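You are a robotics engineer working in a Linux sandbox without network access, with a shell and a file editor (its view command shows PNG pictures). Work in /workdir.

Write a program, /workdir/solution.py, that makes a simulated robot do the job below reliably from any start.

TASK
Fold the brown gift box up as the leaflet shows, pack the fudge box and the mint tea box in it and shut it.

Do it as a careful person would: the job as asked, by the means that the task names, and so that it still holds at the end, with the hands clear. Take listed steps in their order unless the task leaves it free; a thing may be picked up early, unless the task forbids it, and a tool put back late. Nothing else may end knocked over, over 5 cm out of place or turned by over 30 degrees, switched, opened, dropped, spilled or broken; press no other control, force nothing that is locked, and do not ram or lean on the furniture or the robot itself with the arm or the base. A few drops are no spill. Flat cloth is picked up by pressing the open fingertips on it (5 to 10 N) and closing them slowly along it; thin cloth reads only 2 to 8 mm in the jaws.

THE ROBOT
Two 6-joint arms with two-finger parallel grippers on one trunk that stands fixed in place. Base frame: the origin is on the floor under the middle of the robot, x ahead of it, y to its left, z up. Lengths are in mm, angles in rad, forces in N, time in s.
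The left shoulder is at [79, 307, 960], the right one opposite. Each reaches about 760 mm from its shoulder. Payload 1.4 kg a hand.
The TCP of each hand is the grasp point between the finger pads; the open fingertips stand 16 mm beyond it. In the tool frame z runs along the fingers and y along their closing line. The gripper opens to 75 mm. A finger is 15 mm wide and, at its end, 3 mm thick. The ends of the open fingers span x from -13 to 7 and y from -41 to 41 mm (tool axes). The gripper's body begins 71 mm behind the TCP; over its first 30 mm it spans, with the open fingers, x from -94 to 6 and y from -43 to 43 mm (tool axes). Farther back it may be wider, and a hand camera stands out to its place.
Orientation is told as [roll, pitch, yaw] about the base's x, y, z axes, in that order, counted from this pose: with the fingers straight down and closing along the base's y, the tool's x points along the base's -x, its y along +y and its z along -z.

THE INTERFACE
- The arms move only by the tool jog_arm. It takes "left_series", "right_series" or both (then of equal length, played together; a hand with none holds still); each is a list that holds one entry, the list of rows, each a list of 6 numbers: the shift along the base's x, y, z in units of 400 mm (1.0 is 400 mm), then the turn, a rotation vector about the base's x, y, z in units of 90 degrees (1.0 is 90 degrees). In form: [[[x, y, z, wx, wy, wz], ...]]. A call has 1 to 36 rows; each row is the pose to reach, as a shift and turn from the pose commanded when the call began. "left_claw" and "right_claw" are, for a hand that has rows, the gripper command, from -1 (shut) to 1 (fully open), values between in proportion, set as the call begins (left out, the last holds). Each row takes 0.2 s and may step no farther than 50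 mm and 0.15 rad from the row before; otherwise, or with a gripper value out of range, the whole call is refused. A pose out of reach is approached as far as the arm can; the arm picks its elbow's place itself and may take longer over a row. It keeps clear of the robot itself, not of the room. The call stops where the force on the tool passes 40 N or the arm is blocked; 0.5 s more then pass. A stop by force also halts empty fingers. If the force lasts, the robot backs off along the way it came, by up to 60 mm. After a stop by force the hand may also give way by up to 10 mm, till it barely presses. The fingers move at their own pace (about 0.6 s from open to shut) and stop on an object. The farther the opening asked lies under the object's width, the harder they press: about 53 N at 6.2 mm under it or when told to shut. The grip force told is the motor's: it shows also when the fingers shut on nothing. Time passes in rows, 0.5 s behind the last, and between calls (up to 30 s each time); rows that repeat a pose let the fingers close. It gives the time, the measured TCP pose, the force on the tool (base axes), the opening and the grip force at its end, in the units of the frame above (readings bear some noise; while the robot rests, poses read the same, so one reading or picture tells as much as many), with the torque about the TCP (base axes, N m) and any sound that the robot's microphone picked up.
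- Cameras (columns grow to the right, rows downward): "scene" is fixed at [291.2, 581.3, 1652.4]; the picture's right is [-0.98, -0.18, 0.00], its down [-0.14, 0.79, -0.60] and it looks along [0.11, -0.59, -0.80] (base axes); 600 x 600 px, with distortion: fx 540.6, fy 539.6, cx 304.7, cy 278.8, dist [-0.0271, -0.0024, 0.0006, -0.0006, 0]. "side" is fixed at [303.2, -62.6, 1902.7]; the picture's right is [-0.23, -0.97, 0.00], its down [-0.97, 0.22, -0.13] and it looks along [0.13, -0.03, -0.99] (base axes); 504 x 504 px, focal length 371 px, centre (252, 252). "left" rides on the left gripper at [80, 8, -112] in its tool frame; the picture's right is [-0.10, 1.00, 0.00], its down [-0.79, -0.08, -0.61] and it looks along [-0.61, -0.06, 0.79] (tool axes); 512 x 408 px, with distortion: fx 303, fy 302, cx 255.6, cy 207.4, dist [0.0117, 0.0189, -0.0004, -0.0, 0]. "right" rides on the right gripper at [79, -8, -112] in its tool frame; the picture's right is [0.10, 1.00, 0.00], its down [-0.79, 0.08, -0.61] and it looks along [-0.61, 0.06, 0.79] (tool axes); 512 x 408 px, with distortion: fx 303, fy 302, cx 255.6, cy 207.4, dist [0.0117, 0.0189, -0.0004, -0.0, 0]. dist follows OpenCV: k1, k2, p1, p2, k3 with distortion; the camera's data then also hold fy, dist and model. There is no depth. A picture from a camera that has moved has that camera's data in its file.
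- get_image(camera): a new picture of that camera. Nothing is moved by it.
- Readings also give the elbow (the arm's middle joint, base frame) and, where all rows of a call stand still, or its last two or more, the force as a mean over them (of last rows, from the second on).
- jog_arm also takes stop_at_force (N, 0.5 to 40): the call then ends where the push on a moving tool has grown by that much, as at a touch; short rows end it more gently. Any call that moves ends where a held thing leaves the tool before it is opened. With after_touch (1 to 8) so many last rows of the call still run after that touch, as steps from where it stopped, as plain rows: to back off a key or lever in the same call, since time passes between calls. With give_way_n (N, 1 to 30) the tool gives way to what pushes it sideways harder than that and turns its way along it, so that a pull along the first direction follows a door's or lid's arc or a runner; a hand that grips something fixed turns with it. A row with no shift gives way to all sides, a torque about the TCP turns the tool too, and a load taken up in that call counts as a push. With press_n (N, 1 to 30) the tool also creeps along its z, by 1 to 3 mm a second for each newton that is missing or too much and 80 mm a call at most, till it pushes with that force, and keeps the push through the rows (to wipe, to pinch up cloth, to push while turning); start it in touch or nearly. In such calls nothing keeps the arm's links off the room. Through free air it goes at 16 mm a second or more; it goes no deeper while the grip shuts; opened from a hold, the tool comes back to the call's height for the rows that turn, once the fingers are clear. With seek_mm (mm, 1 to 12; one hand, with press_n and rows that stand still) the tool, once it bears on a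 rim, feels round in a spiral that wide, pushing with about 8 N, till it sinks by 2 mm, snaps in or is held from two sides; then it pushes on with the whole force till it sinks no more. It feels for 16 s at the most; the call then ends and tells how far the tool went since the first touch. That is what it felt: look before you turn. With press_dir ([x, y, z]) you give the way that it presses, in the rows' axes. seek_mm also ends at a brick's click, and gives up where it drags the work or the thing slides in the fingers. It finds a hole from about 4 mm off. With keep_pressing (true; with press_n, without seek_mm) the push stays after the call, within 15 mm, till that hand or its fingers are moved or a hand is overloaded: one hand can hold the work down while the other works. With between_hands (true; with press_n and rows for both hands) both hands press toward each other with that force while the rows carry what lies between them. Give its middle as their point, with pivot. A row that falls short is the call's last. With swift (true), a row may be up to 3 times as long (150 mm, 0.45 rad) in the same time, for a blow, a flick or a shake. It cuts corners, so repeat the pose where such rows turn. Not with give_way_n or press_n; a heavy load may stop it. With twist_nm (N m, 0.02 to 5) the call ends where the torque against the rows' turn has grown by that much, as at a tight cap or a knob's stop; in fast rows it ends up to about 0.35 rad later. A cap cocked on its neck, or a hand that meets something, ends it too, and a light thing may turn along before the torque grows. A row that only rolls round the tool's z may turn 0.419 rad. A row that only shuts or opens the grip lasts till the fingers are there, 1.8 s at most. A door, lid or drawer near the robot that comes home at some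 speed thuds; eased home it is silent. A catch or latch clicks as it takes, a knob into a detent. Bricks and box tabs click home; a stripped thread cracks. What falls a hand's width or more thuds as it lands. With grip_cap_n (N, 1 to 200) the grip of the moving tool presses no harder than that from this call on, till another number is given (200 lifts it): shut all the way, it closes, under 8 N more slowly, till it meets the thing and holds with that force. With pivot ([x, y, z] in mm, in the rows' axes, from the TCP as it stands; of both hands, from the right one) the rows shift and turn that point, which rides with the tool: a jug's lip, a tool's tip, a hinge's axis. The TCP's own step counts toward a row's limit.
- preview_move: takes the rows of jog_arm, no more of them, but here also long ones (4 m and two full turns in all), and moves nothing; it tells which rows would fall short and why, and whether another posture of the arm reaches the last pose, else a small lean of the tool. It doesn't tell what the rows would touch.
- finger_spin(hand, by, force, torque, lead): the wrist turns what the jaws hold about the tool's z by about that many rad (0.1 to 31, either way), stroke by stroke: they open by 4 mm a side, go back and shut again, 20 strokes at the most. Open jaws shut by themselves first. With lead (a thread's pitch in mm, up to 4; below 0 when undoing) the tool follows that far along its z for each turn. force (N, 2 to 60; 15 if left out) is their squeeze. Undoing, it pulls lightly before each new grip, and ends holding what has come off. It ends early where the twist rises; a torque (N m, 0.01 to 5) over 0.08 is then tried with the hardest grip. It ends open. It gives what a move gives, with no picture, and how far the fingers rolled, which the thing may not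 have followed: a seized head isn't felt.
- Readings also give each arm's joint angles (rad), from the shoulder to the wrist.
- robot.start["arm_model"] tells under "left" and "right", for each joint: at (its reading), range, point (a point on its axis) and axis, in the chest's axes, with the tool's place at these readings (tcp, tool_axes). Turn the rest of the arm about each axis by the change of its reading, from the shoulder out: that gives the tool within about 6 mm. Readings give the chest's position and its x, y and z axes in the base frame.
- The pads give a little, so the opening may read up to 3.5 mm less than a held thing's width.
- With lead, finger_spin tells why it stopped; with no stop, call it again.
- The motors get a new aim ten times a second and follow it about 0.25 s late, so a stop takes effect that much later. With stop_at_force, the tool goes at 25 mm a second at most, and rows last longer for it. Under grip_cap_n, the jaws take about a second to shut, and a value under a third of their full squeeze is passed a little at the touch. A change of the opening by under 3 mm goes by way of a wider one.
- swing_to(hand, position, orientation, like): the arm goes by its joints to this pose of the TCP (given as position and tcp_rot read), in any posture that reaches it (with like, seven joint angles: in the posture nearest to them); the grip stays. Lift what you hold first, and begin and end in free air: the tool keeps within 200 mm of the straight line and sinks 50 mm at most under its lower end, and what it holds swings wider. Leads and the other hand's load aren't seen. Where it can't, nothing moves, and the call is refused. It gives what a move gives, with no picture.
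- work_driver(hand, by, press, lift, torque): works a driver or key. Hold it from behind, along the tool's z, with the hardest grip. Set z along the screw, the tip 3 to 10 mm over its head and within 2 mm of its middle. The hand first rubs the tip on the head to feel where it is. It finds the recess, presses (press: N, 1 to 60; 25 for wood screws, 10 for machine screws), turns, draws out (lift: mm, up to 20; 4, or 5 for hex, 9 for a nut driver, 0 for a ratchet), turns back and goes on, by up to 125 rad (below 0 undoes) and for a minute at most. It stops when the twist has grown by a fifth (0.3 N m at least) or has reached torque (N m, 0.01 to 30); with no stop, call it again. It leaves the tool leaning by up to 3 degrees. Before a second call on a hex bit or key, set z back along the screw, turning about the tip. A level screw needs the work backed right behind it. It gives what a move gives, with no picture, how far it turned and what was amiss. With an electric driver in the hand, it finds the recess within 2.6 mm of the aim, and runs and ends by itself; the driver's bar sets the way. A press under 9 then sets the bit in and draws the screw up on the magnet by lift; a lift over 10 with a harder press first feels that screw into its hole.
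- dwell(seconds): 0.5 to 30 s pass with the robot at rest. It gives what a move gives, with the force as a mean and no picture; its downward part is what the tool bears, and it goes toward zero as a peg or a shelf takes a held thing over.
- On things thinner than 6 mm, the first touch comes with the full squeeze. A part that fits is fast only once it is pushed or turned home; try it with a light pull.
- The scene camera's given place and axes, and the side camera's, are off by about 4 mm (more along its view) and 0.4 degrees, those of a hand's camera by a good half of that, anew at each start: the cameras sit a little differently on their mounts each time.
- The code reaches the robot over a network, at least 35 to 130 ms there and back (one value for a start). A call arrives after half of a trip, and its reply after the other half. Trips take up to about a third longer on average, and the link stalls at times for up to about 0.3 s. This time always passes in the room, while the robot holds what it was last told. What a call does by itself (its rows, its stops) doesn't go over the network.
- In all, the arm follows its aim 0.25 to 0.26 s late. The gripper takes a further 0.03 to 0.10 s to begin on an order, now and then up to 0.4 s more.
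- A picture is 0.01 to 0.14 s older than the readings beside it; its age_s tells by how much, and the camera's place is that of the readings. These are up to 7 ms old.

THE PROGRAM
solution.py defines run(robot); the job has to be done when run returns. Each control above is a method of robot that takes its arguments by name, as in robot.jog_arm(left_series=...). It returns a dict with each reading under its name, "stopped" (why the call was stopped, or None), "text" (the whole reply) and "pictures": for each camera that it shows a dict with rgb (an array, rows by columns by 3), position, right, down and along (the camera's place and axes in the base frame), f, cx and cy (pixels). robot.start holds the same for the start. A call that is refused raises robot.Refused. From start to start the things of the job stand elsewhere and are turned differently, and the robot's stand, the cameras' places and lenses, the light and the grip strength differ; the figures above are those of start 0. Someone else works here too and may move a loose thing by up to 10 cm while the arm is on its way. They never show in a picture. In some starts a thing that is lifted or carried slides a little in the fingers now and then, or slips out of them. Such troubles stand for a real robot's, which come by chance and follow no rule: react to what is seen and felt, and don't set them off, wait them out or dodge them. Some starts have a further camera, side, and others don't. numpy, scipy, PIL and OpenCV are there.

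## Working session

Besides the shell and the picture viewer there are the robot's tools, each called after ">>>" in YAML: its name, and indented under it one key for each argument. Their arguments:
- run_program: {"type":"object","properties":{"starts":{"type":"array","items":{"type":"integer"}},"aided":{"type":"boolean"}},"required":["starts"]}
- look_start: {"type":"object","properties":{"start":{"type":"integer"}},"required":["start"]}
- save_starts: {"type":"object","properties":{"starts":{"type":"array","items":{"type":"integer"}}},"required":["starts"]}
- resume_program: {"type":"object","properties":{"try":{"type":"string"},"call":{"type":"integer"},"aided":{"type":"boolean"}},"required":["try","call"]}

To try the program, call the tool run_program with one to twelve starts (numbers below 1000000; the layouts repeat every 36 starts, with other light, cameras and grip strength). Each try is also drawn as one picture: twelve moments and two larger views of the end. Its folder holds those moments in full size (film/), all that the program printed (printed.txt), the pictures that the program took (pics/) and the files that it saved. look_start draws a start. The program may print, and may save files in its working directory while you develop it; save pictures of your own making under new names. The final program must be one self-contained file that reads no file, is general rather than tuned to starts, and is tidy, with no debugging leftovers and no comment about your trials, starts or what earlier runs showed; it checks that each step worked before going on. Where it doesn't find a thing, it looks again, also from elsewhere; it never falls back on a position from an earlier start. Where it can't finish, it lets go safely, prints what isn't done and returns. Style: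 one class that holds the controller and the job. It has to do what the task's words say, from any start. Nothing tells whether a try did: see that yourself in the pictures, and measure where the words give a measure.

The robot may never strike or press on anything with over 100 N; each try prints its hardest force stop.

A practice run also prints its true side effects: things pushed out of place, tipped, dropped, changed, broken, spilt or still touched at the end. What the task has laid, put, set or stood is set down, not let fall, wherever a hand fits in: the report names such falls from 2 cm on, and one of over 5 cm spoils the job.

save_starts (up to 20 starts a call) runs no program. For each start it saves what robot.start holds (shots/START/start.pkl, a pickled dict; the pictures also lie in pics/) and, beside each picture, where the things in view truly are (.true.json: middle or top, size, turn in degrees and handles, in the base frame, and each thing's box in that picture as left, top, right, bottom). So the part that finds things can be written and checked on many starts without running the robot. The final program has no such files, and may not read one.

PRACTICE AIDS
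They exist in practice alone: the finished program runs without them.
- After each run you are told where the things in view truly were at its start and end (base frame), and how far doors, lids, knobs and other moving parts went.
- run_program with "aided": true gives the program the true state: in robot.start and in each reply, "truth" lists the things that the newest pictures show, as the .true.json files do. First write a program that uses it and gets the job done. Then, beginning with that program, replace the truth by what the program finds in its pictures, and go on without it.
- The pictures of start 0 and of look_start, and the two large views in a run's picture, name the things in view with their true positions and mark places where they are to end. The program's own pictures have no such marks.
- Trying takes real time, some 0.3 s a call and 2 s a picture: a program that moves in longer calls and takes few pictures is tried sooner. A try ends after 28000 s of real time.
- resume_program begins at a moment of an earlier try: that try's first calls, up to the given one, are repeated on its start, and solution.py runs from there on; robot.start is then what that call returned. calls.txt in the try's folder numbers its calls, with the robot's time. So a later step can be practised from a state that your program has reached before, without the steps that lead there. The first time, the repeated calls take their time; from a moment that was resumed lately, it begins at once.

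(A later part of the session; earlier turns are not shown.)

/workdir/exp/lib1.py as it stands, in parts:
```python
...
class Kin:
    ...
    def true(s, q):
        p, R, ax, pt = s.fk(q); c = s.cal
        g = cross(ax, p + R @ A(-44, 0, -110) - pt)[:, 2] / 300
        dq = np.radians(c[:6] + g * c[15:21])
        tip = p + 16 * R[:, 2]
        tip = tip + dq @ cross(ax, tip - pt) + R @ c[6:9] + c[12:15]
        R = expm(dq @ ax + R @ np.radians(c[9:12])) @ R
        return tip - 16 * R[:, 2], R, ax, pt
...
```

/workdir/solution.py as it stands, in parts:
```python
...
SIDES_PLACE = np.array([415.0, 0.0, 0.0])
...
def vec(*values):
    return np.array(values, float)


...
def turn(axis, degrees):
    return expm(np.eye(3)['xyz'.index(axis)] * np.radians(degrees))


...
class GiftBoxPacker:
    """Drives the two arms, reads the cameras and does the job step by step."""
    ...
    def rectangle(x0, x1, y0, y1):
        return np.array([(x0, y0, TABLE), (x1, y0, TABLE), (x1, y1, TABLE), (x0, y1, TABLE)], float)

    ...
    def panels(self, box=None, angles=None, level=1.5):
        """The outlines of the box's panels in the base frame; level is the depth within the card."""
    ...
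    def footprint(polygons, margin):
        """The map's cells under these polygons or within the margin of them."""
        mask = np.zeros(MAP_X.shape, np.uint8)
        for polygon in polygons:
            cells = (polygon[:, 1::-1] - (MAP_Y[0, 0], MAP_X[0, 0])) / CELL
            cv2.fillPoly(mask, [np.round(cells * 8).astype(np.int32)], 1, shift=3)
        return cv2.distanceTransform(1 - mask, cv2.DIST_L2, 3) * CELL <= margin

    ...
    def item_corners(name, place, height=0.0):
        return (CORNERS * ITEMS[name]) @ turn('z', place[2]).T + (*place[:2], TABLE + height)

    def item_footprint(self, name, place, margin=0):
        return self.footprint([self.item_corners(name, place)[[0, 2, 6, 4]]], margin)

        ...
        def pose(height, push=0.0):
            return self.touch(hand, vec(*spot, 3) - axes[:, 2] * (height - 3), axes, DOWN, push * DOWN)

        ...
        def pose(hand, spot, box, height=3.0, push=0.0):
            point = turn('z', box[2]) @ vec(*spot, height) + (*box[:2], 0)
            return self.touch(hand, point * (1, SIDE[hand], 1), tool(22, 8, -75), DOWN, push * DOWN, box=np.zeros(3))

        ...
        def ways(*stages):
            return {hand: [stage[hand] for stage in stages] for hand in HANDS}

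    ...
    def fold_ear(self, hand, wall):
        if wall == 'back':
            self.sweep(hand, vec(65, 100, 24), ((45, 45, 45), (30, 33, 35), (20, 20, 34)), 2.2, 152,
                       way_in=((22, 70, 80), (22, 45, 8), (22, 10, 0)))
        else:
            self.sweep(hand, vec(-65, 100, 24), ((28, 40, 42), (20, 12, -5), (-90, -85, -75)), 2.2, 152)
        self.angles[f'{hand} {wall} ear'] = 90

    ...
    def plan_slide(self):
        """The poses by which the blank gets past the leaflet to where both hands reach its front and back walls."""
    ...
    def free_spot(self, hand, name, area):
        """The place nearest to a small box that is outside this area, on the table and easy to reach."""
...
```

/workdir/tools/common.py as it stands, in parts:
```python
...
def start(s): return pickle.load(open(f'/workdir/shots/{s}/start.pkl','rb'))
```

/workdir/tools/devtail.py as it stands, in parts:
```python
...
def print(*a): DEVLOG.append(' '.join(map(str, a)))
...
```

```bash
cd /workdir && sed -n 1200,1520p solution.py
```

```text
        def way(grasp):
            return [self.grasp_pose(hand, *grasp, *off) for off in ((70, 45), (70, 9), (0, 9))]

        poses = [vec(*place[:2], yaw) for yaw in (place[2] + 90) % 180 + vec(-270, -90, 90) if abs(yaw) < 115]
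        grasps = [(pose, lean) for lean in leans for pose in poses if failures(pose, lean) < 2]
        rooms = [min(40, *(self.room(hand, pose) for pose in way(grasp))) for grasp in grasps]
        ranked = sorted(zip(rooms, grasps), key=lambda option: -option[0])
        return next((grasp for room, grasp in ranked if room > 0 and not self.meets_body(hand, way(grasp))), None)

    def find_item(self, name, views):
        """Looks for a small box in these pictures, and then with all cameras from one place after another.

        Pictures from afar are coarse: while they agree with the place that is known, that place is kept.
        """
        for spot in [None] + LOOKOUTS + SURVEY:
            if spot:
                self.hover(spot)
                views = [self.look(camera) for camera in (*HANDS, *self.fixed)]
            place = self.spot_item(name, views)
            if place is not None:
                if self.items[name] is None or np.linalg.norm((place - self.items[name])[:2]) > 40:
                    self.items[name] = place
                if spot:
                    self.hover(PARK, self.box[1])
                return
        raise RuntimeError(f'the {name} is not to be seen')

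    def in_box(self, points):
        """Points of the base frame in the gift box's frame."""
        return (points - np.r_[self.box[:2], TABLE]) @ turn('z', self.box[2])

    def is_inside(self, name):
        middle = self.in_box(np.r_[self.items[name][:2], 0])[:2]
        return self.angles['left inner wall'] > 90 and (np.abs(middle) < (64, 100)).all()

    def look_closely(self, hand, name, place, floor):
        """Where a small box lies that is expected at this place under a hand, or None if it is not in the picture."""
        def fit_from(guess):
            return self.fit_item(name, view, lambda x: self.item_corners(name, x, floor), guess, (16, 16, 8))

        view = self.look(hand)
        found, fit = fit_from(place)
        guess = self.spot_item(name, [view]) if fit < 0.7 else None
        if guess is not None:
            found, fit = fit_from(vec(*guess[:2], place[2] + (guess[2] - place[2] + 90) % 180 - 90))
        return found if fit >= 0.7 else None

    def pick(self, hand, name, place, lean):
        """Looks at a small box from close by, grips it and lifts it a little."""
        self.grasps_tried.append((place, lean))
        floor, gap, lifted = (3, ITEMS[name][1] + 14, 92) if self.is_inside(name) else (0, OPEN, 35)
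        self.swing({hand: self.grasp_pose(hand, place, lean, 70, 45 + lifted - 35)}, {hand: gap})
        for _ in range(3):
            self.move({hand: self.grasp_pose(hand, place, lean, 70)}, rest=1)
            before, place = place, self.look_closely(hand, name, place, floor)
            self.items[name] = place
            if place is None or self.room(hand, self.grasp_pose(hand, place, lean)) < -15:
                raise RuntimeError(f'the {name} is no longer where it was')
            if np.linalg.norm(place - before) < 15:
                break
        self.move({hand: [self.grasp_pose(hand, place, lean, back, 9 + floor) for back in (40, 0)]}, step=12, rest=1)
        self.grip({hand: 0}, rows=5, grip_cap_n=30)
        self.load = hand, name, place, lean
        self.move({hand: self.grasp_pose(hand, place, lean, 0, lifted)}, step=12)
        self.check_grip(hand, name)

    def grips(self, hand, name):
        return abs(self.gap(hand) - ITEMS[name][1] + 1) < 5

    def check_grip(self, hand, name):
        if not self.grips(hand, name):
            raise RuntimeError(f'the {name} is not in the hand')

    def put_back(self, hand, name, place, lean):
        """Lays a small box that is still in the hand down where it was picked up."""
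        if self.grips(hand, name):
            height = 95 if self.place_of(hand)[1] < 200 else 40
            self.lift(hand, max(height - self.place_of(hand)[2], 0))
            self.move({hand: [self.grasp_pose(hand, place, lean, 0, z) for z in (height, 9)]}, step=12, rest=2)

    def in_hand(self, hand, name, axes):
        """How far the middle of a held box's bottom lies from the fingertips, as its near end shows."""
        def corners(x):
            return view.tip + (CORNERS * ITEMS[name] + (x[0], 0, x[1] - 9)) @ axes @ view.tool.T

        self.check_grip(hand, name)
        view = self.look(hand)
        view.clear[int(self.project(view, view.tip)[0][1]) - 30:] = False
        x, fit = self.fit_item(name, view, corners, np.zeros(2), (6, 4))
        return vec(x[0], 0, x[1]) * (fit > 0.7) - (0, 0, 9)

    def set_down(self, hand, name, lean, frame, spots, floor=0.0):
        """Carries the held box by way of these spots in a frame, lowers it till it bears and lets go."""
        axes = tool(0, lean, 0)
        middle = self.in_hand(hand, name, axes)

        def pose(spot, press=0.0):
            return self.at(hand, spot - middle, axes, press * DOWN, frame)

        goal = vec(*spots[-1][:2], floor)
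        self.move({hand: [pose(vec(*spot)) for spot in spots] + [pose(goal + (0, 0, 12))]}, step=12)
        self.check_grip(hand, name)
        self.move({hand: [pose(goal), pose(goal, 3)]}, step=4, rest=1)
        self.load, self.grasps_tried = None, []
        self.grip({hand: ITEMS[name][1] + 9}, grip_cap_n=200)
        self.move({hand: [pose(goal), pose(goal + (-8, 0, 30)), pose(goal + (-25, 0, 100))]}, step=15)

    def store(self, hand, name, spot):
        """Lays a small box at a spot beside the work, lengthwise ahead."""
        leans = [lean for lean in (30, 15, 0, 45, -15) if self.room(hand, self.grasp_pose(hand, spot, lean)) > 0]
        far = np.linalg.norm(self.items[name][:2] - self.arms[hand].point[1, :2]) > 450
        grasp = self.choose_grasp(hand, self.items[name], leans)
        if grasp:
            self.pick(hand, name, *grasp)
            self.move({hand: self.grasp_pose(hand, spot, grasp[1], 0, 40)}, step=15)
            self.set_down(hand, name, grasp[1], spot, [(0, 0, 25)])
            self.items[name] = spot
        elif far:
            self.turn_near(hand, name)
        else:
            self.slide_item(hand, name, spot)

    def slide_item(self, hand, name, spot):
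        """Slides a small box that cannot be gripped where it lies some way toward a spot, under the fingertips."""
        def way(end, axes):
            return [self.touch(hand, (top + end) * mirror + far * heading - back * axes[:, 2], axes, DOWN,
                               down * DOWN + along * heading, box=np.zeros(3)) for far, back, down, along in SLIDING]

        def is_free(poses):
            return min(self.room(hand, pose) for pose in poses) > 0 and not self.meets_body(hand, poses)

        place, mirror = self.items[name], vec(1, SIDE[hand], 1)
        top, heading = np.r_[place[:2], ITEMS[name][2]], unit(np.r_[spot[:2] - place[:2], 0]) * mirror
        ends = sorted((turn('z', place[2]) @ vec(end, 0, 0) for end in (-32, 32)), key=lambda e: -heading * mirror @ e)
        ways = (way(end, tool(*lean)) for end in ends for lean in ((0, -30), (-25, -25), (0, 0), (-25, 0)))
        poses = next(filter(is_free, ways), None)
        if poses is None:
            raise RuntimeError(f'the {name} lies where the hand cannot get at it')
        self.swing({hand: poses[0]}, {hand: 20})
        self.move({hand: poses[1:]}, step=8)
        self.items[name] = None

    def turn_near(self, hand, name):
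        """Hooks a fingertip behind the near end of a small box that lies too far off, and swings that end closer."""
        x, y, yaw = self.items[name]
        bearing = np.degrees(np.arctan2(*(vec(x, y) - self.arms[hand].point[1, :2])[::-1]))
        slant = (yaw - bearing + 90) % 180 - 90
        pivot = vec(x, y, 0) + turn('z', bearing + slant) @ vec(27, 0, 0)

        def pose(angle, off=0.0, height=4.0):
            point = turn('z', angle) @ vec(-65, -np.sign(slant) * (ITEMS[name][1] / 2 + 3 + off), height) + (24, 0, 0)
            return self.touch(hand, point * (1, SIDE[hand], 1), tool(0, 50, 0), DOWN, box=(*pivot[:2], bearing))

        reachable = (off for off in range(14, -15, -4) if self.posture(hand, *pose(slant, off + 4, 45)[:2]) is not None)
        off = next(reachable, 0)
        self.swing({hand: pose(slant, off - 40, 90)}, {hand: 0})
        self.move({hand: [pose(slant, off, 45), pose(slant, off)]}, step=10, rest=1)
        self.move({hand: [pose(angle) for angle in np.linspace(slant, 0, 7)] + [pose(0, 15), pose(0, 15, 70)]}, step=10)
        self.items[name] = None

    def look_inside(self, hand, name):
        """Where a small box lies in the gift box, in its frame, or None."""
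        self.move({hand: self.at(hand, (-10, 25, 135), tool(5, 10, -90))}, gaps={hand: OPEN}, rest=1)
        view = self.look(hand)
        rim = np.array([(u, v, 67) for u in (-61, 61) for v in (-93, 93)])
        view.clear &= self.cover(view, rim @ turn('z', self.box[2]).T + (*self.box[:2], TABLE))
        place = self.spot_item(name, [view])
        if place is None:
            return None
        self.items[name], _ = self.fit_item(name, view, lambda x: self.item_corners(name, x, 3), place, (8, 8, 6))
        return self.in_box(self.item_corners(name, self.items[name]))

    def pack(self, hand, name, place, lean):
        """Puts a small box into the gift box on this hand's side, against the back wall."""
        u = 65 - ITEMS[name][0] / 2
        self.pick(hand, name, place, lean)
        way = [(-20, 260, 50)] * (not self.is_inside(name)) + [(-20, 190, 95)]
        self.move({hand: [self.at(hand, spot, tool(0, lean, 0)) for spot in way]}, step=20)
        self.set_down(hand, name, lean, self.box, [(u - 20, 190, 86), (u - 15, 40, 88), (u, 40, 80), (u, 40, 50)], 3)

    # ------------------------------------------------------------------ the lid

    @staticmethod
    def flap_frame(lid, flap):
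        """Where the tuck flap's hinge is and how the flap is turned; lid is the lid's tilt from upright."""
        return LID_HINGE + turn('y', -lid) @ vec(0, 0, 124.3), turn('y', -lid - flap)

    def flap_grip(self, hand, lid, flap, press=0.0, back=0.0, most=90):
        """The pose of a hand that grips the tuck flap and presses toward the lid's hinge; most limits its tilt."""
        hinge, rotation = self.flap_frame(lid, flap)
        axes = turn('y', -min(lid + flap, most)) @ tool(55, 0, -90)
        point = hinge + rotation @ vec(0, 35, 44)
        return self.at(hand, point - back * axes[:, 2], axes, turn('y', -lid) @ DOWN * press)

    def beside_lid(self, hand):
        return self.at(hand, (20, 190, 240), tool(45, 20, -90))

    def steepest(self, hand, pose):
        """The largest tilt, less a margin, at which a hand reaches pose(tilt)."""
        return next((tilt - 2 for tilt in range(88, 30, -2) if self.posture(hand, *pose(tilt)[:2]) is not None), 30)

    def hold_lid(self, hand, press):
        """Grips the open lid by its tuck flap and presses the box down through it. Gives how far the hand can tilt."""
        angles = self.angles['lid'] - 2, self.angles['tuck flap']
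        most = self.steepest(hand, lambda tilt: self.flap_grip(hand, *angles, 0, 75, tilt + 4))
        self.move({hand: [self.beside_lid(hand), self.flap_grip(hand, *angles, 0, 75, most)]}, gaps={hand: OPEN})
        self.move({hand: self.flap_grip(hand, *angles, 0, 0, most)}, step=15)
        self.grip_card(hand)
        self.move({hand: self.flap_grip(hand, *angles, press, 0, most)})
        return most

    def hold_side_wall(self, hand, force, lean):
        """Holds the box down with shut fingers on a side wall's front end."""
        def pose(height, out=0.0, press=0.0):
            axes = tool(lean, 12, -90)
            return self.at(hand, vec(-48, 100 + out, height) - axes @ vec(7, 0, -29), axes, press * DOWN)

        self.move({hand: [pose(104, 25), pose(101), pose(86)]}, gaps={hand: 0}, step=20)
        self.move({hand: [pose(68), pose(68, 0, force)]}, step=6, rest=1)

    def shove_box(self, place):
        """Slides the folded box to a place between both hands, which press on its sides with shut fingers."""
        def go(*stages, **options):
            self.move({hand: [self.touch(hand, vec(0, 105 + off, 35 + 2 * off), axes, inward, force * inward, box=box)
                              for box, off, force in stages] for hand in HANDS}, **options)

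        axes, inward = tool(30, -8, 0), vec(0, -1, 0)
        go((self.box, 45, 0), gaps=dict.fromkeys(HANDS, 0))
        go((self.box, 20, 0), (self.box, 0, 0), (self.box, 0, 6), step=10, rest=1)
        go(*((box, 0, 6) for box in np.linspace(self.box, place, 5)), step=12, rest=1)
        go((place, 0, 0), (place, 20, 0), (place, 45, 0), step=15)
        self.box = place.copy()

    def raise_lid(self, hand):
        """Bends a lid that leans forward far back, so that it comes to rest upright."""
        other, lid, flap = OTHER[hand], self.angles['lid'], self.angles['tuck flap']
        self.move({other: self.at(other, (-70, 190, 130), tool(50, 12, -90))}, gaps={other: 0})
        self.hold_side_wall(other, 9, 64)
        most = self.hold_lid(hand, 2)
        self.move({hand: [self.flap_grip(hand, angle, flap, 3, 0, most) for angle in np.linspace(lid, -10 - lid, 5)]},
                  step=12)
        self.wait(3)
        self.move({hand: self.flap_grip(hand, 0, flap, most=most)}, step=12)
        self.angles['lid'] = 0
        self.let_go(hand, OPEN)
        self.leave_wall(other)

    def leave_wall(self, hand):
        self.lift(hand, 15)
        self.draw_back(hand, 70)

    def fold_wing(self, hand):
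        """Folds a wing a little past square, so that it will pass inside the side wall."""
        hinge = LID_HINGE + turn('y', 2 - self.angles['lid']) @ vec(0, 92, 71.5)
        self.sweep(hand, hinge, ((60, 60, 60), (25, 30, 35), (0, 0, 0)), 3.0, 157)
        self.angles[hand + ' lid wing'] = 92

    def bend_flap(self, hand):
        """Bends the tuck flap in the grip as far as the wrist goes, then presses it on with the upper finger."""
        def pressing(flap, tilt, force, gap=36, lid=8):
            firm = np.clip((flap - rest) / (rest + 25), 0.2, 1)  # a crease that was bent before is softer
            hinge, rotation = self.flap_frame(firm * lid, flap)
            point, axes = hinge + rotation @ vec(1.5, 35, 39), turn('y', -tilt) @ tool(55, 0, -90)
            push = firm * force * unit(LID_HINGE + (-3 * firm * lid, 35, 0) - point)
            return self.pad(hand, point - 7 * axes[:, 0], axes, 1, push, gap)

        rest = self.angles['tuck flap']
        most = self.steepest(hand, lambda tilt: pressing(104, tilt, 0))
        self.hold_lid(hand, 4)
        start = self.angles['lid'], rest
        self.angles.update({'lid': 0, 'tuck flap': 60})
        self.move({hand: [self.flap_grip(hand, *angles, 5) for angles in np.linspace(start, (-4, most + 10), 6)]},
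                  step=12, rest=8)
        self.move({hand: self.flap_grip(hand, 9, most - 4, 5)}, step=12, rest=1)
        self.check_card(hand)
        self.move({hand: pressing(most - 1, most + 3, 4.5, 10)}, gaps={hand: 10}, rest=1)
        self.move({hand: pressing(90, most, 4.5)}, gaps={hand: 36}, step=8, rest=1)
        for force in np.arange(4.5, 8.6, 0.5):
            self.move({hand: pressing(102, most, force)}, step=5, rest=1)
            if self.miss(hand)[2] < 2 * force - 4.5:
                break
        self.move({hand: pressing(104, most, 0.8 * force, lid=-1)}, step=6, rest=1)
        if abs(self.miss(hand)[2]) > 10:
            self.angles.update({'lid': 10, 'tuck flap': 45})
            raise RuntimeError('the tuck flap does not bend')

    def astride_lid(self, hand, lid, down=0.0, off=0.0, gap=43, bend=0.0):
        """The pose of a hand that has the lid and its folded flap between its jaws and pushes toward the hinge."""
        hinge, rotation = self.flap_frame(lid, 115)
        point = hinge + rotation @ vec(1.5, 22, 43)
        out = np.interp(lid, (0, 50), (48, 40)) + off / 6
        axes = turn('y', np.interp(lid, (0, 30), (12, 21)) - lid) @ tool(out, 0, -90)
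        push = turn('y', -lid) @ vec(-bend, 0, -down)
        return self.pad(hand, point - 6 * axes[:, 0] - off * axes[:, 2], axes, -1, push, gap)

    def take_lid(self, hand):
        """Takes the lid and its folded flap over from the other hand, which then holds the box down by a side wall."""
        other = OTHER[hand]
        self.move({hand: [self.beside_lid(hand), self.astride_lid(hand, 0, off=60, gap=58)]}, gaps={hand: 64})
        self.move({hand: self.astride_lid(hand, 0, off=6, gap=58)}, step=12)
        tip, axes, push = *self.true_pose(other, self.arms[other].aim)[:2], self.arms[other].push
        for down, share, gap in ((0, 0.9, 52), (0, 0.8, 43), (2.5, 0, 43)):
            self.move({hand: self.astride_lid(hand, 0, down, gap=gap), other: (tip, axes, share * push)},
                      gaps={hand: gap}, rest=1)
        away = [(tip - back * axes[:, 2], turn('y', ease) @ axes, np.zeros(3)) for back, ease in ((25, 6), (90, 30))]
        self.move({other: away}, step=12)
        self.hold_side_wall(other, 6, 56)

    def lower_lid(self, hand):
        """Carries the lid down between the jaws till its flap is inside the front wall."""
        other, way = OTHER[hand], [self.beside_lid(hand), self.astride_lid(hand, 0, off=60), self.astride_lid(hand, 0)]
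        bend = 2.4
        for lid, down in CLOSING:
            if lid > 35 and self.arms[other].push.any():
                self.leave_wall(other)
            self.move({hand: self.astride_lid(hand, lid, down, bend=bend)}, step=8, rest=1)
            way.append(self.astride_lid(hand, lid))
            squeeze = self.reading[hand + '_gripper_force']
            behind, _, outward = self.miss(hand) @ turn('z', self.box[2]) @ turn('y', -lid)
            bend = np.clip(bend + (behind - np.clip(behind, -11, -3)) / 8, 1, 2.4)
```

```bash
cd /workdir && sed -n 1520,1812p solution.py
```

```text
            bend = np.clip(bend + (behind - np.clip(behind, -11, -3)) / 8, 1, 2.4)
            jammed = behind > 14 and lid < 60
            if jammed or outward < -15 or self.astray(hand) > 30 or squeeze > 20:
                self.move({hand: way[::-1]}, step=12, gaps={hand: OPEN})
                self.angles['lid'] = 0.5 * (lid - 13)
                raise RuntimeError('the lid does not follow the hand')

    def press_shut(self, hand):
        """Takes the nearly shut lid over from the other hand and presses it home."""
        def on_lid(lid, force=0.0, off=0.0):
            fold = turn('y', -lid)
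            return self.touch(hand, LID_HINGE + fold @ vec(1.5 + off, 55, 100), axes, -fold[:, 0], force * DOWN)

        other, axes = OTHER[hand], tool(46, -5, -90)
        self.move({hand: [self.at(hand, (-15, 170, 180), axes), on_lid(62, off=25), on_lid(62)]}, gaps={hand: 0})
        self.move({hand: [on_lid(68, 1), on_lid(75, 3.5)]}, step=6, rest=1)
        self.draw_back(other, 40, step=10, gaps={other: 49})
        self.draw_back(other, 35, step=15, gaps={other: OPEN})
        self.move({hand: [on_lid(82, 4.5), on_lid(90, 6), on_lid(91, 9)]}, step=5, rest=2)
        self.wait(6)
        ajar = self.miss(hand)[2] > 8
        self.move({hand: [on_lid(90), on_lid(90, off=50)]}, step=8, rest=1)
        self.angles.update({'lid': 80 if ajar else 90, 'tuck flap': 90})
        if ajar:
            raise RuntimeError('the lid does not go all the way down')

    # ------------------------------------------------------------------ the steps of the job

    def survey(self, *hinges):
        """Parks both hands and finds the box again, wherever it has got to. Gives the pictures."""
        self.park()
        self.renew_command()
        if min(map(self.gap, HANDS)) < OPEN - 5:
            self.grip(dict.fromkeys(HANDS, OPEN), rows=2)
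        box, angles = self.box, dict(self.angles)
        for place, wide in ((None, False), (None, True), (SURVEY[0], True), (SURVEY[1], True)):
            if place:
                self.hover(place)
            self.box, self.angles, views = box, dict(angles), self.look_at_table()
            if self.measure(*hinges, views=views, wide=wide) > 0.25:
                return views
        self.box, self.angles = box, angles
        raise RuntimeError('the gift box is not to be seen')

    def confirm(self, undone, least=-0.45):
        """Checks that these hinges are folded, and no longer at the angles named."""
        views = self.survey()
        failed = {name: angle for name, angle in undone.items() if self.shows(views, name, angle) < least}
        if failed:
            self.angles.update(failed)
            raise RuntimeError(f'not folded: {", ".join(failed)}')

    def measure_lid(self):
        """Measures the angles of the lid and of its tuck flap from above both sides."""
        self.survey('lid')
        self.hover((self.box[0] + 50, 130, 360, 45, 30, -90), self.box[1])
        self.measure('lid', 'tuck flap')
        self.hover(PARK, self.box[1])

    def stands_at(self, place):
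        return (np.abs(self.box - place) < (14, 20, 6)).all()

    def place_box(self, hand, place):
        """Finds the box, and slides it by its front wall if it stands far from this place."""
        self.survey()
        if not self.stands_at(place):
            self.hold_front_wall(hand, place)
            self.let_go(hand)
            self.survey()

    def plan_slide(self):
        """The poses by which the blank gets past the leaflet to where both hands reach its front and back walls."""
        def clash(box):
            return (self.footprint(self.panels(box), 0) & leaflet).sum()

        def cost(way):
            return sum(np.linalg.norm(b - a) + sum(map(clash, np.linspace(a, b, 7)[1:]))
                       for a, b in zip([self.box] + way, way))

        leaflet = self.footprint(self.leaflet_faces()[:1], 15)
        goal = min(FIRST_PLACES, key=clash)
        ways = [[goal]]
        if abs(goal[2] - self.box[2]) > 50:
            ways += [[vec(x, y, self.box[2]), vec(x, y, goal[2]), goal] for x in (290, 320) for y in range(20, 201, 45)]
        way = min(ways, key=cost)
        return [pose for a, b in zip([self.box] + way, way)
                for pose in np.linspace(a, b, int(abs(b[2] - a[2]) / 45) + 2)[1:]]

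    def free_spot(self, hand, name, area):
        """The place nearest to a small box that is outside this area, on the table and easy to reach."""
        def cost(spot):
            outline = self.item_footprint(name, spot, 12)
            room = min(15, *(self.room(hand, self.grasp_pose(hand, spot, 30, back)) for back in (0, 70)))
            return 5 * (outline & area).sum() - 20 * room + np.linalg.norm(spot[:2] - self.items[name][:2]) / 5

        area = area | ~self.footprint([self.rectangle(*self.table)], 0)
        return min((vec(x, SIDE[hand] * y, 0) for x in (380, 420, 460, 500) for y in range(305, 506, 20)), key=cost)

    def make_room(self, way, views):
        """Lays the small boxes aside if the blank or the hands will pass where they lie."""
        poses = [pose for a, b in zip([self.box] + way, way) for pose in np.linspace(a, b, 5)]
        area = self.footprint([self.rectangle(*low) for low in LOW_WAYS]
                              + [panel for pose in poses for panel in self.panels(pose)], 12)
        for hand, name in zip(HANDS, ITEMS):
            for _ in range(4):
                self.find_item(name, views)
                if not (self.item_footprint(name, self.items[name]) & area).any():
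                    break
                spot = self.free_spot(hand, name, area)
                if np.linalg.norm(spot[:2] - self.items[name][:2]) < 15:
                    break
                self.store(hand, name, spot)
                views = self.survey()

    def lay_blank(self):
        for _ in range(4):
            views = self.survey()
            way = self.plan_slide()
            self.make_room(way, views)
            miss = self.box - way[-1]
            too_near = miss[0] + 1.8 * miss[2] < -15  # the right hand must fit between the trunk and the front wall
            if (np.abs(miss) < (12, 20, 5)).all() and not too_near:
                return
            self.drag(way[0])
            for pose in way[1:]:
                self.survey()
                self.drag(pose)
        raise RuntimeError('the blank did not get to its place')

    def stand_front_wall(self):
        self.angles['floor'] = 0
        self.lay_blank()
        if self.angles['front wall'] < 15:
            self.move({'left': self.at('left', (-95, -65, 80), tool(18, 0, -90))})
            self.pinch_up('left', (-64, -65), (-128.7, -65), tool(18, 0, -90))
            self.angles['front wall'] = 20
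        if self.angles['back wall'] < 10:
            self.pinch_up('left', (64, 121), (125, 121), tool(0, 0, -90))
            self.angles['back wall'] = 15
        self.fold_front_wall()
        self.confirm({'front wall': 10})

    def stand_back_wall(self):
        self.angles['floor'] = ROCKED
        self.survey()
        self.fold_back_wall()
        self.confirm({'back wall': 30})

    def start_side(self, hand):
        """Bends an inner wall up a little, so that a finger gets under it later."""
        self.place_box(OTHER[hand], SIDES_PLACE + (3, 0, 0))
        self.move({hand: self.at(hand, (0, 205, 90), tool(0, 25, 0))})
        self.pinch_up(hand, (0, 175), (0, 238), tool(0, 25, 0), 48)
        self.angles[hand + ' inner wall'] = 20

    def fold_ears(self, hand):
        self.survey()
        self.hold_front_wall(OTHER[hand], SIDES_PLACE)
        for wall in ('back', 'front'):
            if self.angles[f'{hand} {wall} ear'] < 45:
                self.fold_ear(hand, wall)
        self.angles['back wall'] = 70
        self.let_go(OTHER[hand])
        self.confirm({f'{hand} {wall} ear': 0 for wall in ('back', 'front')})

    def stand_side(self, hand):
        self.survey()
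        self.hold_front_wall(OTHER[hand], SIDES_PLACE)
        self.clicks = 0
        self.raise_side(hand)
        self.let_go(OTHER[hand])
        self.confirm({hand + ' outer wall': 10})

    def lock_side(self, hand):
        """Rolls a side wall over its ears and clicks it home. For the first side the back wall is held upright."""
        other = OTHER[hand]
        if self.angles[other + ' inner wall'] < 90:
            self.place_box(other, SIDES_PLACE)
            self.hold_back_ear(other)
        else:
            self.survey()
            self.hold_front_wall(other, SIDES_PLACE + (5, 0, 0))
        self.roll_side(hand)
        self.let_go(other, 35)
        self.park(other)
        self.press_home(hand)

    def pack_item(self, hand, name):
        for _ in range(4):
            self.find_item(name, self.survey())
            grasp = self.choose_grasp(hand, self.items[name], (30,))
            if grasp:
                break
            self.store(hand, name, self.free_spot(hand, name, self.footprint(self.panels(), 120)))
        else:
            raise RuntimeError(f'the {name} cannot be gripped')
        self.pack(hand, name, *grasp)
        corners = self.look_inside(hand, name)
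        if corners is None or corners[:, 0].min() < -58:
            raise RuntimeError(f'the {name} does not lie in its place')

    def turn_wing(self, hand):
        self.place_box(OTHER[hand], LID_PLACE)
        self.hold_lid(OTHER[hand], 5 if self.angles['tuck flap'] > 25 else 11)
        self.fold_wing(hand)
        self.park(hand)
        self.let_go(OTHER[hand])
        self.confirm({hand + ' lid wing': 0})

    def reopen_lid(self):
        """Puts the box back in its place, stands an untucked lid upright and folds its wings in anew."""
        for _ in range(5):
            self.measure_lid()
            if not self.stands_at(LID_PLACE):
                self.shove_box(LID_PLACE)
            elif 7 < self.angles['lid'] < TUCKED:
                self.raise_lid('right')
            else:
                break
        for hand in HANDS if self.angles['lid'] < TUCKED else ():
            self.turn_wing(hand)

    def shut_lid(self):
        if self.angles['tuck flap']:
            self.reopen_lid()
        if self.angles['lid'] < TUCKED:
            self.place_box('left', LID_PLACE)
            self.bend_flap('right')
            self.take_lid('left')
            self.lower_lid('left')
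        self.press_shut('right')
        self.park()
        self.wait(5)
        self.confirm({'lid': 52}, 0.4)

    # ------------------------------------------------------------------ the job

    def steps(self):
        return [
            ('find the gift box', self.calibrate),
            ('lay the blank in reach', self.lay_blank),
            ('fold up the front wall', self.stand_front_wall),
            ('fold up the back wall', self.stand_back_wall),
            *((f'lift the {hand} side', self.start_side, hand) for hand in HANDS),
            *((f'fold in the {hand} ears', self.fold_ears, hand) for hand in HANDS),
            ('fold up the right side', self.stand_side, 'right'),
            ('lock the right side', self.lock_side, 'right'),
            ('fold up the left side', self.stand_side, 'left'),
            ('lock the left side', self.lock_side, 'left'),
            *((f'pack the {name}', self.pack_item, hand, name) for hand, name in zip(HANDS, ITEMS)),
            *((f'fold in the {hand} lid wing', self.turn_wing, hand) for hand in HANDS),
            ('tuck the flap in and shut the lid', self.shut_lid),
        ]

    def withdraw(self):
        """Lets go with both hands and parks them, whatever they were doing."""
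        load, self.load = self.load, None
        if load:
            with suppress(*self.troubles):
                self.put_back(*load)
        for hand in sorted(HANDS, key=lambda hand: -self.arms[hand].push[2]):
            self.arms[hand].bears = np.zeros(3)
            if self.place_of(hand)[1] < 290 or self.place_of(hand)[2] < 150:
                with suppress(*self.troubles):
                    self.let_go(hand, min(self.gap(hand) + 35, OPEN))
                with suppress(*self.troubles):
                    self.park(hand)
        with suppress(*self.troubles):
            self.hover(PARK, self.box[1])
        with suppress(*self.troubles):
            self.renew_command()

    def attempt(self, what, step, *arguments):
        """Tries a step up to five times. Gives whether it worked."""
        for _ in range(5):
            try:
                step(*arguments)
                return True
            except self.troubles as trouble:
                print(f'Trouble in the step "{what}": {trouble}.')
                self.withdraw()
        return False

    def run(self):
        steps = self.steps()
        while steps and self.attempt(*steps[0]):
            steps.pop(0)
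        undone = ', '.join(step[0] for step in steps)
        print(f'Not done: {undone}.' if undone else 'The gift box is packed and shut.')


def run(robot):
    GiftBoxPacker(robot).run()
```

View /workdir/v/m.png

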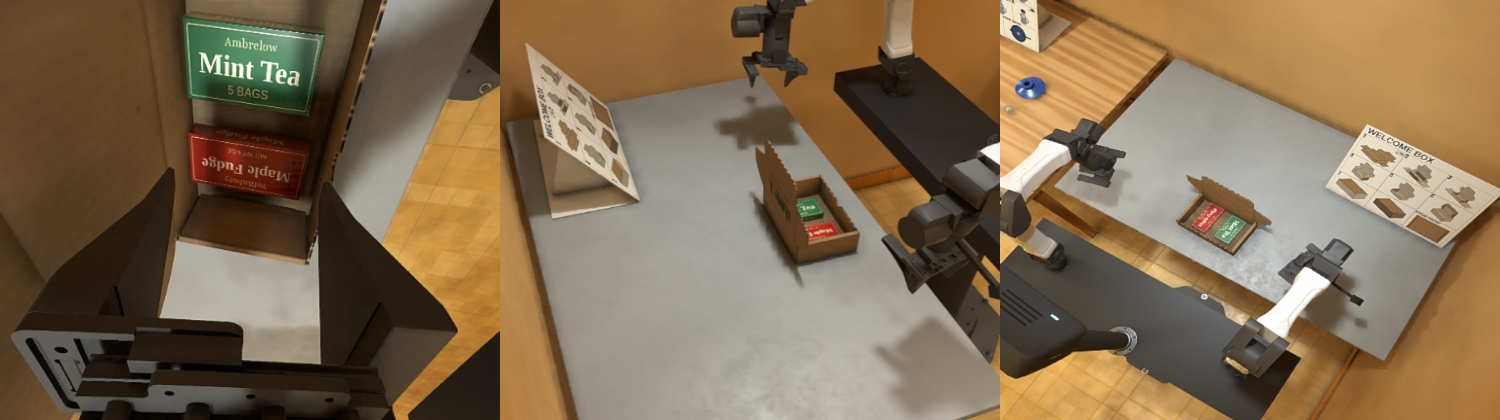

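```bash
cd /workdir && sed -n 1,3p runs/104_start36015/calls.txt | cut -c1-300; sed -n 48,78p runs/104_start36015/calls.txt | cut -c1-260; echo; sed -n 306,338p runs/104_start72028/calls.txt | cut -c1-260; ls runs/104_start36015/pics | grep png | sort -n | sed -n 30,50p | tr '\n' ' '; ls shots | tr '\n' ' '
```

```text
1 4.6 s jog_arm
2 4.7 s get_image
3 4.7 s get_image
48 52.9 s jog_arm
49 53.0 s get_image
50 55.2 s jog_arm
51 56.7 s jog_arm
52 57.9 s jog_arm
53 61.9 s jog_arm
54 61.9 s get_image
55 63.1 s jog_arm
56 64.8 s jog_arm
57 65.9 s jog_arm
58 68.3 s jog_arm
59 71.7 s jog_arm
60 72.6 s jog_arm
61 72.7 s get_image
62 72.7 s get_image
63 72.8 s get_image
64 72.8 s get_image
65 78.4 s jog_arm
66 78.5 s get_image
67 78.5 s get_image
68 78.6 s get_image
69 78.7 s get_image
70 84.1 s jog_arm
71 87.1 s jog_arm
72 88.5 s jog_arm
73 92.8 s jog_arm
74 93.9 s jog_arm
75 95.9 s jog_arm
76 98.3 s jog_arm
77 99.2 s jog_arm
78 99.3 s get_image

306 444.3 s get_image
307 444.4 s get_image
308 444.6 s get_image
309 447.6 s jog_arm
310 449.0 s jog_arm
311 450.3 s jog_arm
312 451.6 s jog_arm
313 452.9 s jog_arm
314 454.3 s jog_arm
315 458.3 s jog_arm
316 458.4 s get_image
317 458.6 s get_image
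318 458.7 s get_image
319 458.8 s get_image
320 460.9 s jog_arm
321 462.9 s jog_arm
322 467.0 s jog_arm
323 469.8 s jog_arm
324 473.1 s jog_arm
325 478.7 s dwell
326 480.9 s jog_arm
327 482.1 s jog_arm
328 483.6 s jog_arm
329 485.1 s jog_arm
330 489.1 s jog_arm
331 490.1 s jog_arm
332 490.2 s get_image
333 490.3 s get_image
334 490.4 s get_image
335 490.5 s get_image
336 492.0 s jog_arm
337 492.1 s get_image
338 492.2 s get_image
044_right.png 045_scene.png 046_side.png 048_left.png 049_right.png 050_scene.png 051_side.png 056_right.png 062_right.png 071_left.png 072_right.png 073_scene.png 074_side.png 077_left.png 078_right.png 079_scene.png 080_side.png 092_left.png 093_right.png 094_scene.png 095_side.png 0 1 10 11 12 13 14 15 16 17 18 19 2 20 21 22 23 24 25 26 27 28 29 3 30 31 32 33 34 35 4 5 6 7 8 9 
```

```bash
cd /workdir && python3 - <<'E'
import cv2,numpy as np
d='/workdir/runs/104_start36015/'
n=['pics/050_scene','pics/051_side','pics/056_right','pics/062_right','film/01_63s','pics/073_scene','pics/074_side','pics/072_right']
a=[cv2.resize(cv2.imread(d+x+'.png'),(450,420)) for x in n]
for x,t in zip(a,n): cv2.putText(x,t,(5,20),0,0.6,(0,255,255),2)
cv2.imwrite('/workdir/v/m.png',np.vstack([np.hstack(a[:4]),np.hstack(a[4:])]))
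import json,glob
for s in range(36):
    f=sorted(glob.glob(f'/workdir/shots/{s}/pics/*.true.json'))
    got=None
    for x in f:
        j=json.load(open(x))
        j=j if isinstance(j,list) else j.get('things',j)
        for t in j:
            if 'leaflet' in str(t.get('name')): got=t
    print(s,{k:v for k,v in (got or {}).items() if k in('middle','turn','turn_deg','top')})
E
```

```text
0 {}
1 {}
2 {}
3 {}
4 {}
5 {}
6 {}
7 {}
8 {}
9 {}
10 {}
11 {}
12 {}
13 {}
14 {}
15 {}
16 {}
17 {}
18 {}
19 {}
20 {}
21 {}
22 {}
23 {}
24 {}
25 {}
26 {}
27 {}
28 {}
29 {}
30 {}
31 {}
32 {}
33 {}
34 {}
35 {}
```

View /workdir/v/m.png

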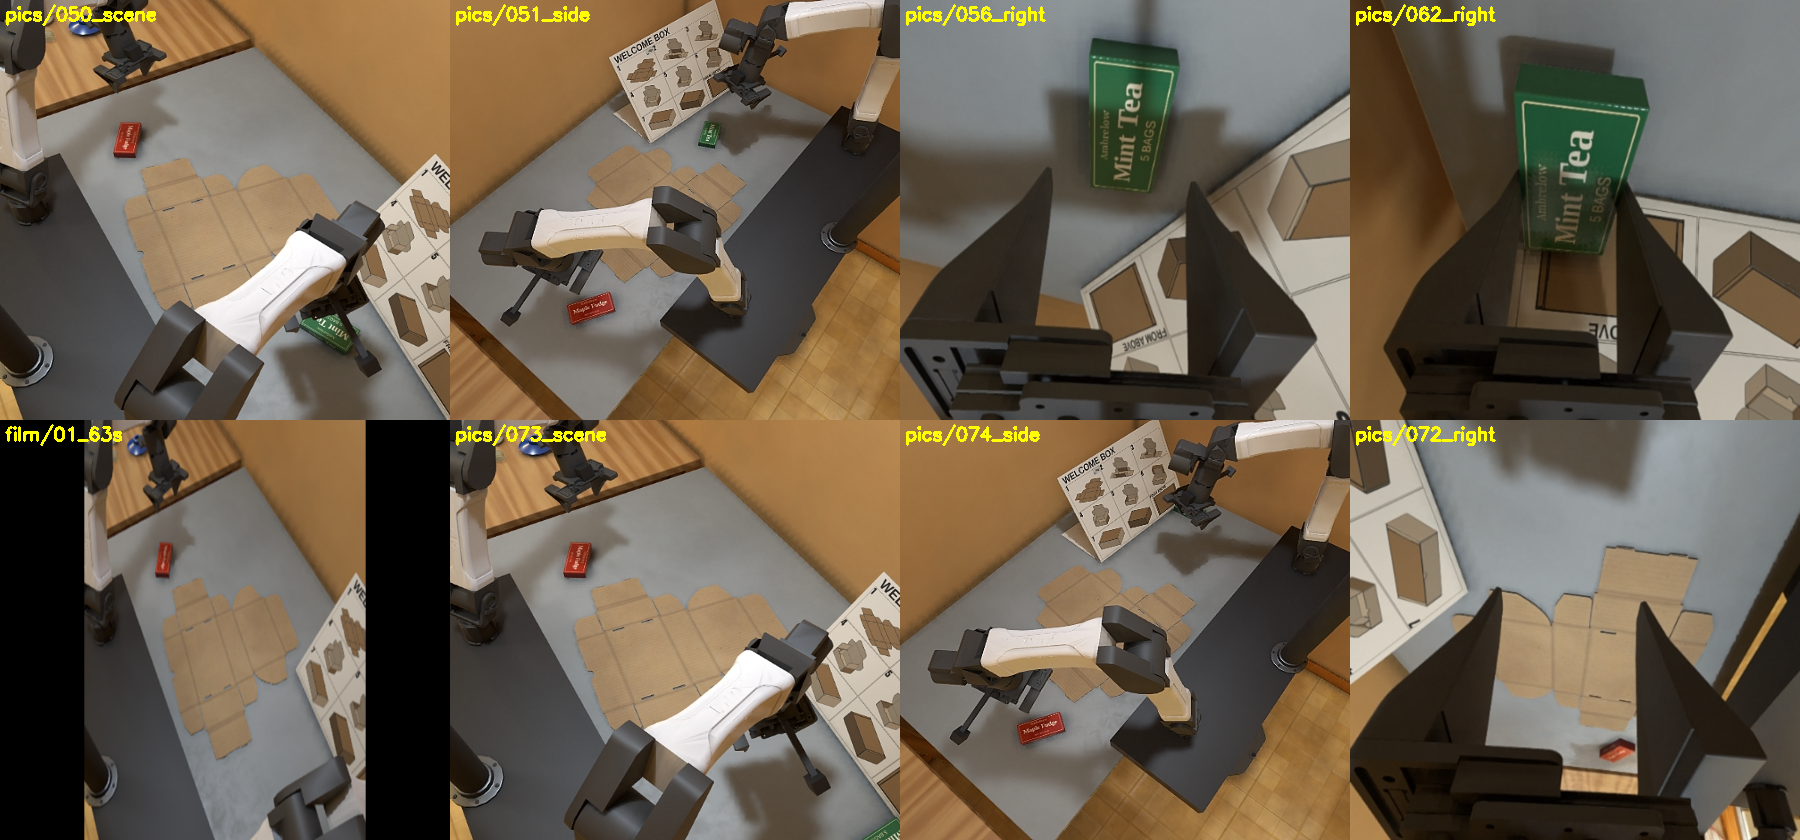

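```bash
cd /workdir && ls shots/15 shots/15/pics tools; python3 - <<'E'
import json,glob
f=glob.glob('/workdir/shots/15/**/*.true.json',recursive=True)
print(f); 
j=json.load(open(f[0])); print(str(j)[:900])
E
grep -n "def free_spot" -A12 src/*.py; cat tools/sub.py
```

```text
shots/15:
pics
start.pkl

shots/15/pics:
000_left.json
000_left.png
000_left.true.json
000_right.json
000_right.png
000_right.true.json
000_scene.json
000_scene.png
000_scene.true.json
000_side.json
000_side.png
000_side.true.json

tools:
apex.py
build.py
chk.py
col.py
col2.py
common.py
dev.py
devtail.py
final.py
fitflat.py
hid.py
jid.py
last.sh
lay.pkl
layouts.pkl
log.sh
model.py
mont.py
ov.py
p.sh
rect.py
seg.py
sheet.py
show.py
stiff.py
sub.py
summ.py
t1.py
t2.py
t3.py
tops.py
tops2.py
wr.py
['/workdir/shots/15/pics/000_side.true.json', '/workdir/shots/15/pics/000_scene.true.json', '/workdir/shots/15/pics/000_right.true.json', '/workdir/shots/15/pics/000_left.true.json']
{'time_s': 0.0, 'things': [{'name': 'brown gift box', 'centre': [342.0, 152.0, 741.0], 'size': [206.0, 128.0, 3.0], 'yaw': -98.0, 'tilt': 0, 'foot_top_z': [740.0, 743.0], 'box': [223, 213, 306, 287]}, {'name': 'fudge box', 'centre': [334.0, 500.0, 750.0], 'size': [110.0, 52.0, 20.0], 'yaw': -122.0, 'tilt': 0, 'foot_top_z': [740.0, 760.0], 'box': [330, 160, 370, 184]}, {'name': 'brown gift box inside', 'top': [346.0, 151.0, 743.0], 'size': [162.0, 101.0], 'yaw': -98.0}, {'name': 'mint tea box', 'centre': [452.0, -168.0, 750.0], 'size': [100.0, 55.0, 20.0], 'yaw': 114.0, 'tilt': 0, 'foot_top_z': [740.0, 760.0], 'box': [188, 333, 222, 375]}, {'name': 'brown gift box left front ear', 'centre': [267.0, 293.0, 741.0], 'handles': [[274.0, 316.0, 741.0]], 'moves': 'turns', 'axis': [0.99, -0.15, 0.0], 'pivot': [260.0, 265.0, 741.0], 'now':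 -0.0, 'shut_open': [90.0, 0.0], 'box': [276, 192, 292, 21
src/h_job.py:64:    def free_spot(self, hand, name, area):
src/h_job.py-65-        """The place nearest to a small box that is outside this area, on the table and easy to reach."""
src/h_job.py-66-        def cost(spot):
src/h_job.py-67-            outline = self.item_footprint(name, spot, 12)
src/h_job.py-68-            room = min(15, *(self.room(hand, self.grasp_pose(hand, spot, 30, back)) for back in (0, 70)))
src/h_job.py-69-            return 5 * (outline & area).sum() - 20 * room + np.linalg.norm(spot[:2] - self.items[name][:2]) / 5
src/h_job.py-70-
src/h_job.py-71-        area = area | ~self.footprint([self.rectangle(*self.table)], 0)
src/h_job.py-72-        return min((vec(x, SIDE[hand] * y, 0) for x in (380, 420, 460, 500) for y in range(305, 506, 20)), key=cost)
src/h_job.py-73-
src/h_job.py-74-    def make_room(self, way, views):
src/h_job.py-75-        """Lays the small boxes aside if the blank or the hands will pass where they lie."""
src/h_job.py-76-        poses = [pose for a, b in zip([self.box] + way, way) for pose in np.linspace(a, b, 5)]
def sub(p,*pairs):
    p='/workdir/src/'+p; s=open(p).read()
    for a,b in zip(pairs[::2],pairs[1::2]):
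        assert s.count(a)==1,(s.count(a),a); s=s.replace(a,b)
    open(p,'w').write(s)
def between(p,a,b,new):
    p='/workdir/src/'+p; s=open(p).read(); i=s.index(a); j=s.index(b,i) if b else len(s)
    open(p,'w').write(s[:i]+new+s[j:])
```

```bash
cd /workdir && cat > tools/leafchk.py <<'E'
import json,glob,pickle,sys,numpy as np,importlib.util
from types import SimpleNamespace
spec=importlib.util.spec_from_file_location('S',sys.argv[1] if len(sys.argv)>1 else 'solution.py');S=importlib.util.module_from_spec(spec);spec.loader.exec_module(S)
def things(s):
    out={}
    for x in glob.glob(f'shots/{s}/pics/*.true.json'):
        for t in json.load(open(x))['things']: out[t['name']]=t
    return out
def make(s):
    T=things(s)
    p=S.GiftBoxPacker(SimpleNamespace(start=pickle.load(open(f'shots/{s}/start.pkl','rb')),Refused=KeyError))
    L=T['box leaflet']; yaw=(L['yaw']+90+45)%90-45
    c=np.array(L['centre'][:2])+(S.turn('z',yaw)@S.vec(-193/2,210,0))[:2]
    p.leaflet=S.vec(*c,yaw)
    b=np.array(T['brown gift box']['centre'][:2]); l=np.array(T['brown gift box lid']['centre'][:2])
    p.box=S.vec(*b,np.degrees(np.arctan2(*(l-b)[::-1])))
    p.table=(200,900,-600,600)
    for n in S.ITEMS:
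        if n in T: p.items[n]=S.vec(*T[n]['centre'][:2],T[n]['yaw'])
    return p,T
def clear(p,hand,pose):
    tip,axes=pose[:2]
    cam=tip+axes@S.vec(80,0,-128)
    a,l,u=(cam-(*p.leaflet[:2],S.TABLE))@S.turn('z',p.leaflet[2])
    return np.hypot(max(0.47*u-0.88*a,0),max(l,0))
if __name__=='__main__':
  for s in range(36):
    try: p,T=make(s)
    except KeyError as e: print(s,'missing',e); continue
    way=p.plan_slide()
    poses=[q for a,b in zip([p.box]+way,way) for q in np.linspace(a,b,5)]
    area=p.footprint([p.rectangle(*low) for low in S.LOW_WAYS]+[x for q in poses for x in p.panels(q)],12)
    n='mint tea box'; txt=''
    if p.items[n] is not None:
        need=(p.item_footprint(n,p.items[n])&area).any()
        spot=p.free_spot('right',n,area)
        d=((p.item_corners(n,spot)-(*p.leaflet[:2],0))@S.turn('z',p.leaflet[2]))
        txt=f"{'store' if need else '     '} {spot[:2]} gap {-d[:,0].max():.0f} area {(p.item_footprint(n,spot)&area).sum()}"
    p.box=S.SIDES_PLACE.copy(); got=[]
    p.move=lambda ways,**k: got.extend(ways['right']); p.wait=lambda s:None
    p.fold_ear('right','back')
    c=[round(clear(p,'right',x)) for x in got]
    print(s,p.leaflet.round(),txt,'ear',min(c),int(np.argmin(c)), c if min(c)<50 else '')
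E
python3 tools/leafchk.py
```

```text
0 missing 'box leaflet'
1 [ 561. -197.   -5.]       [ 380. -485.] gap 103 area 0 ear 181 2 
2 missing 'box leaflet'
3 missing 'brown gift box lid'
4 missing 'box leaflet'
5 missing 'box leaflet'
6 missing 'box leaflet'
7 missing 'box leaflet'
8 missing 'box leaflet'
9 missing 'box leaflet'
10 missing 'box leaflet'
11 missing 'box leaflet'
12 missing 'box leaflet'
13 missing 'box leaflet'
14 missing 'box leaflet'
15 missing 'box leaflet'
16 missing 'box leaflet'
17 missing 'box leaflet'
18 missing 'box leaflet'
19 missing 'box leaflet'
20 missing 'box leaflet'
21 missing 'box leaflet'
22 missing 'box leaflet'
23 missing 'box leaflet'
24 missing 'box leaflet'
25 missing 'box leaflet'
26 missing 'box leaflet'
27 missing 'box leaflet'
28 missing 'box leaflet'
29 missing 'box leaflet'
30 missing 'box leaflet'
31 missing 'box leaflet'
32 missing 'box leaflet'
33 missing 'brown gift box lid'
34 missing 'box leaflet'
35 missing 'box leaflet'
```

```bash
cd /workdir && cmp solution.py /tmp/final_103.py && echo same; python3 - <<'E'
import json,glob,pickle
for s in (1,15,28):
    out={}
    for x in glob.glob(f'/workdir/shots/{s}/pics/*.true.json'):
        for t in json.load(open(x))['things']: out[t['name']]=t
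    print(s,[(k,v.get('centre'),v.get('size'),v.get('yaw')) for k,v in out.items() if 'gift box' not in k])
for f in ('lay','layouts'):
    d=pickle.load(open(f'/workdir/tools/{f}.pkl','rb')); print(f,type(d),len(d),str(d[15] if not isinstance(d,dict) or 15 in d else d)[:600])
E
grep -il leaflet runs/*/dev.txt | wc -l; grep -i leaflet runs/*/dev.txt | tail -3 | cut -c1-300
```

```text
same
1 [('fudge box', [536.0, 290.0, 750.0], [110.0, 52.0, 20.0], -54.0), ('mint tea box', [236.0, -504.0, 750.0], [100.0, 55.0, 20.0], 99.0), ('box leaflet', [639.0, -415.0, 873.0], [420.0, 193.0, 265.0], -95.0)]
15 [('fudge box', [334.0, 500.0, 750.0], [110.0, 52.0, 20.0], -122.0), ('mint tea box', [452.0, -168.0, 750.0], [100.0, 55.0, 20.0], 114.0)]
28 [('fudge box', [451.0, 451.0, 750.0], [110.0, 52.0, 20.0], 36.0), ('mint tea box', [250.0, -340.0, 750.0], [100.0, 55.0, 20.0], -45.0)]
lay <class 'dict'> 36 (array([341.97647592, 152.0035059 ,  -8.42584316]), (np.float64(160.0), np.float64(830.0), np.float64(-495.0), np.float64(690.0)), array([578.30270598, -40.7991134 ,  -5.        ]), {'fudge box': array([334., 500.,  58.]), 'mint tea box': array([ 452., -168.,  -66.])})
layouts <class 'list'> 36 (15, None, (342, 152, -8), (334, 500, -122), (452, -168, 114))
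0
```

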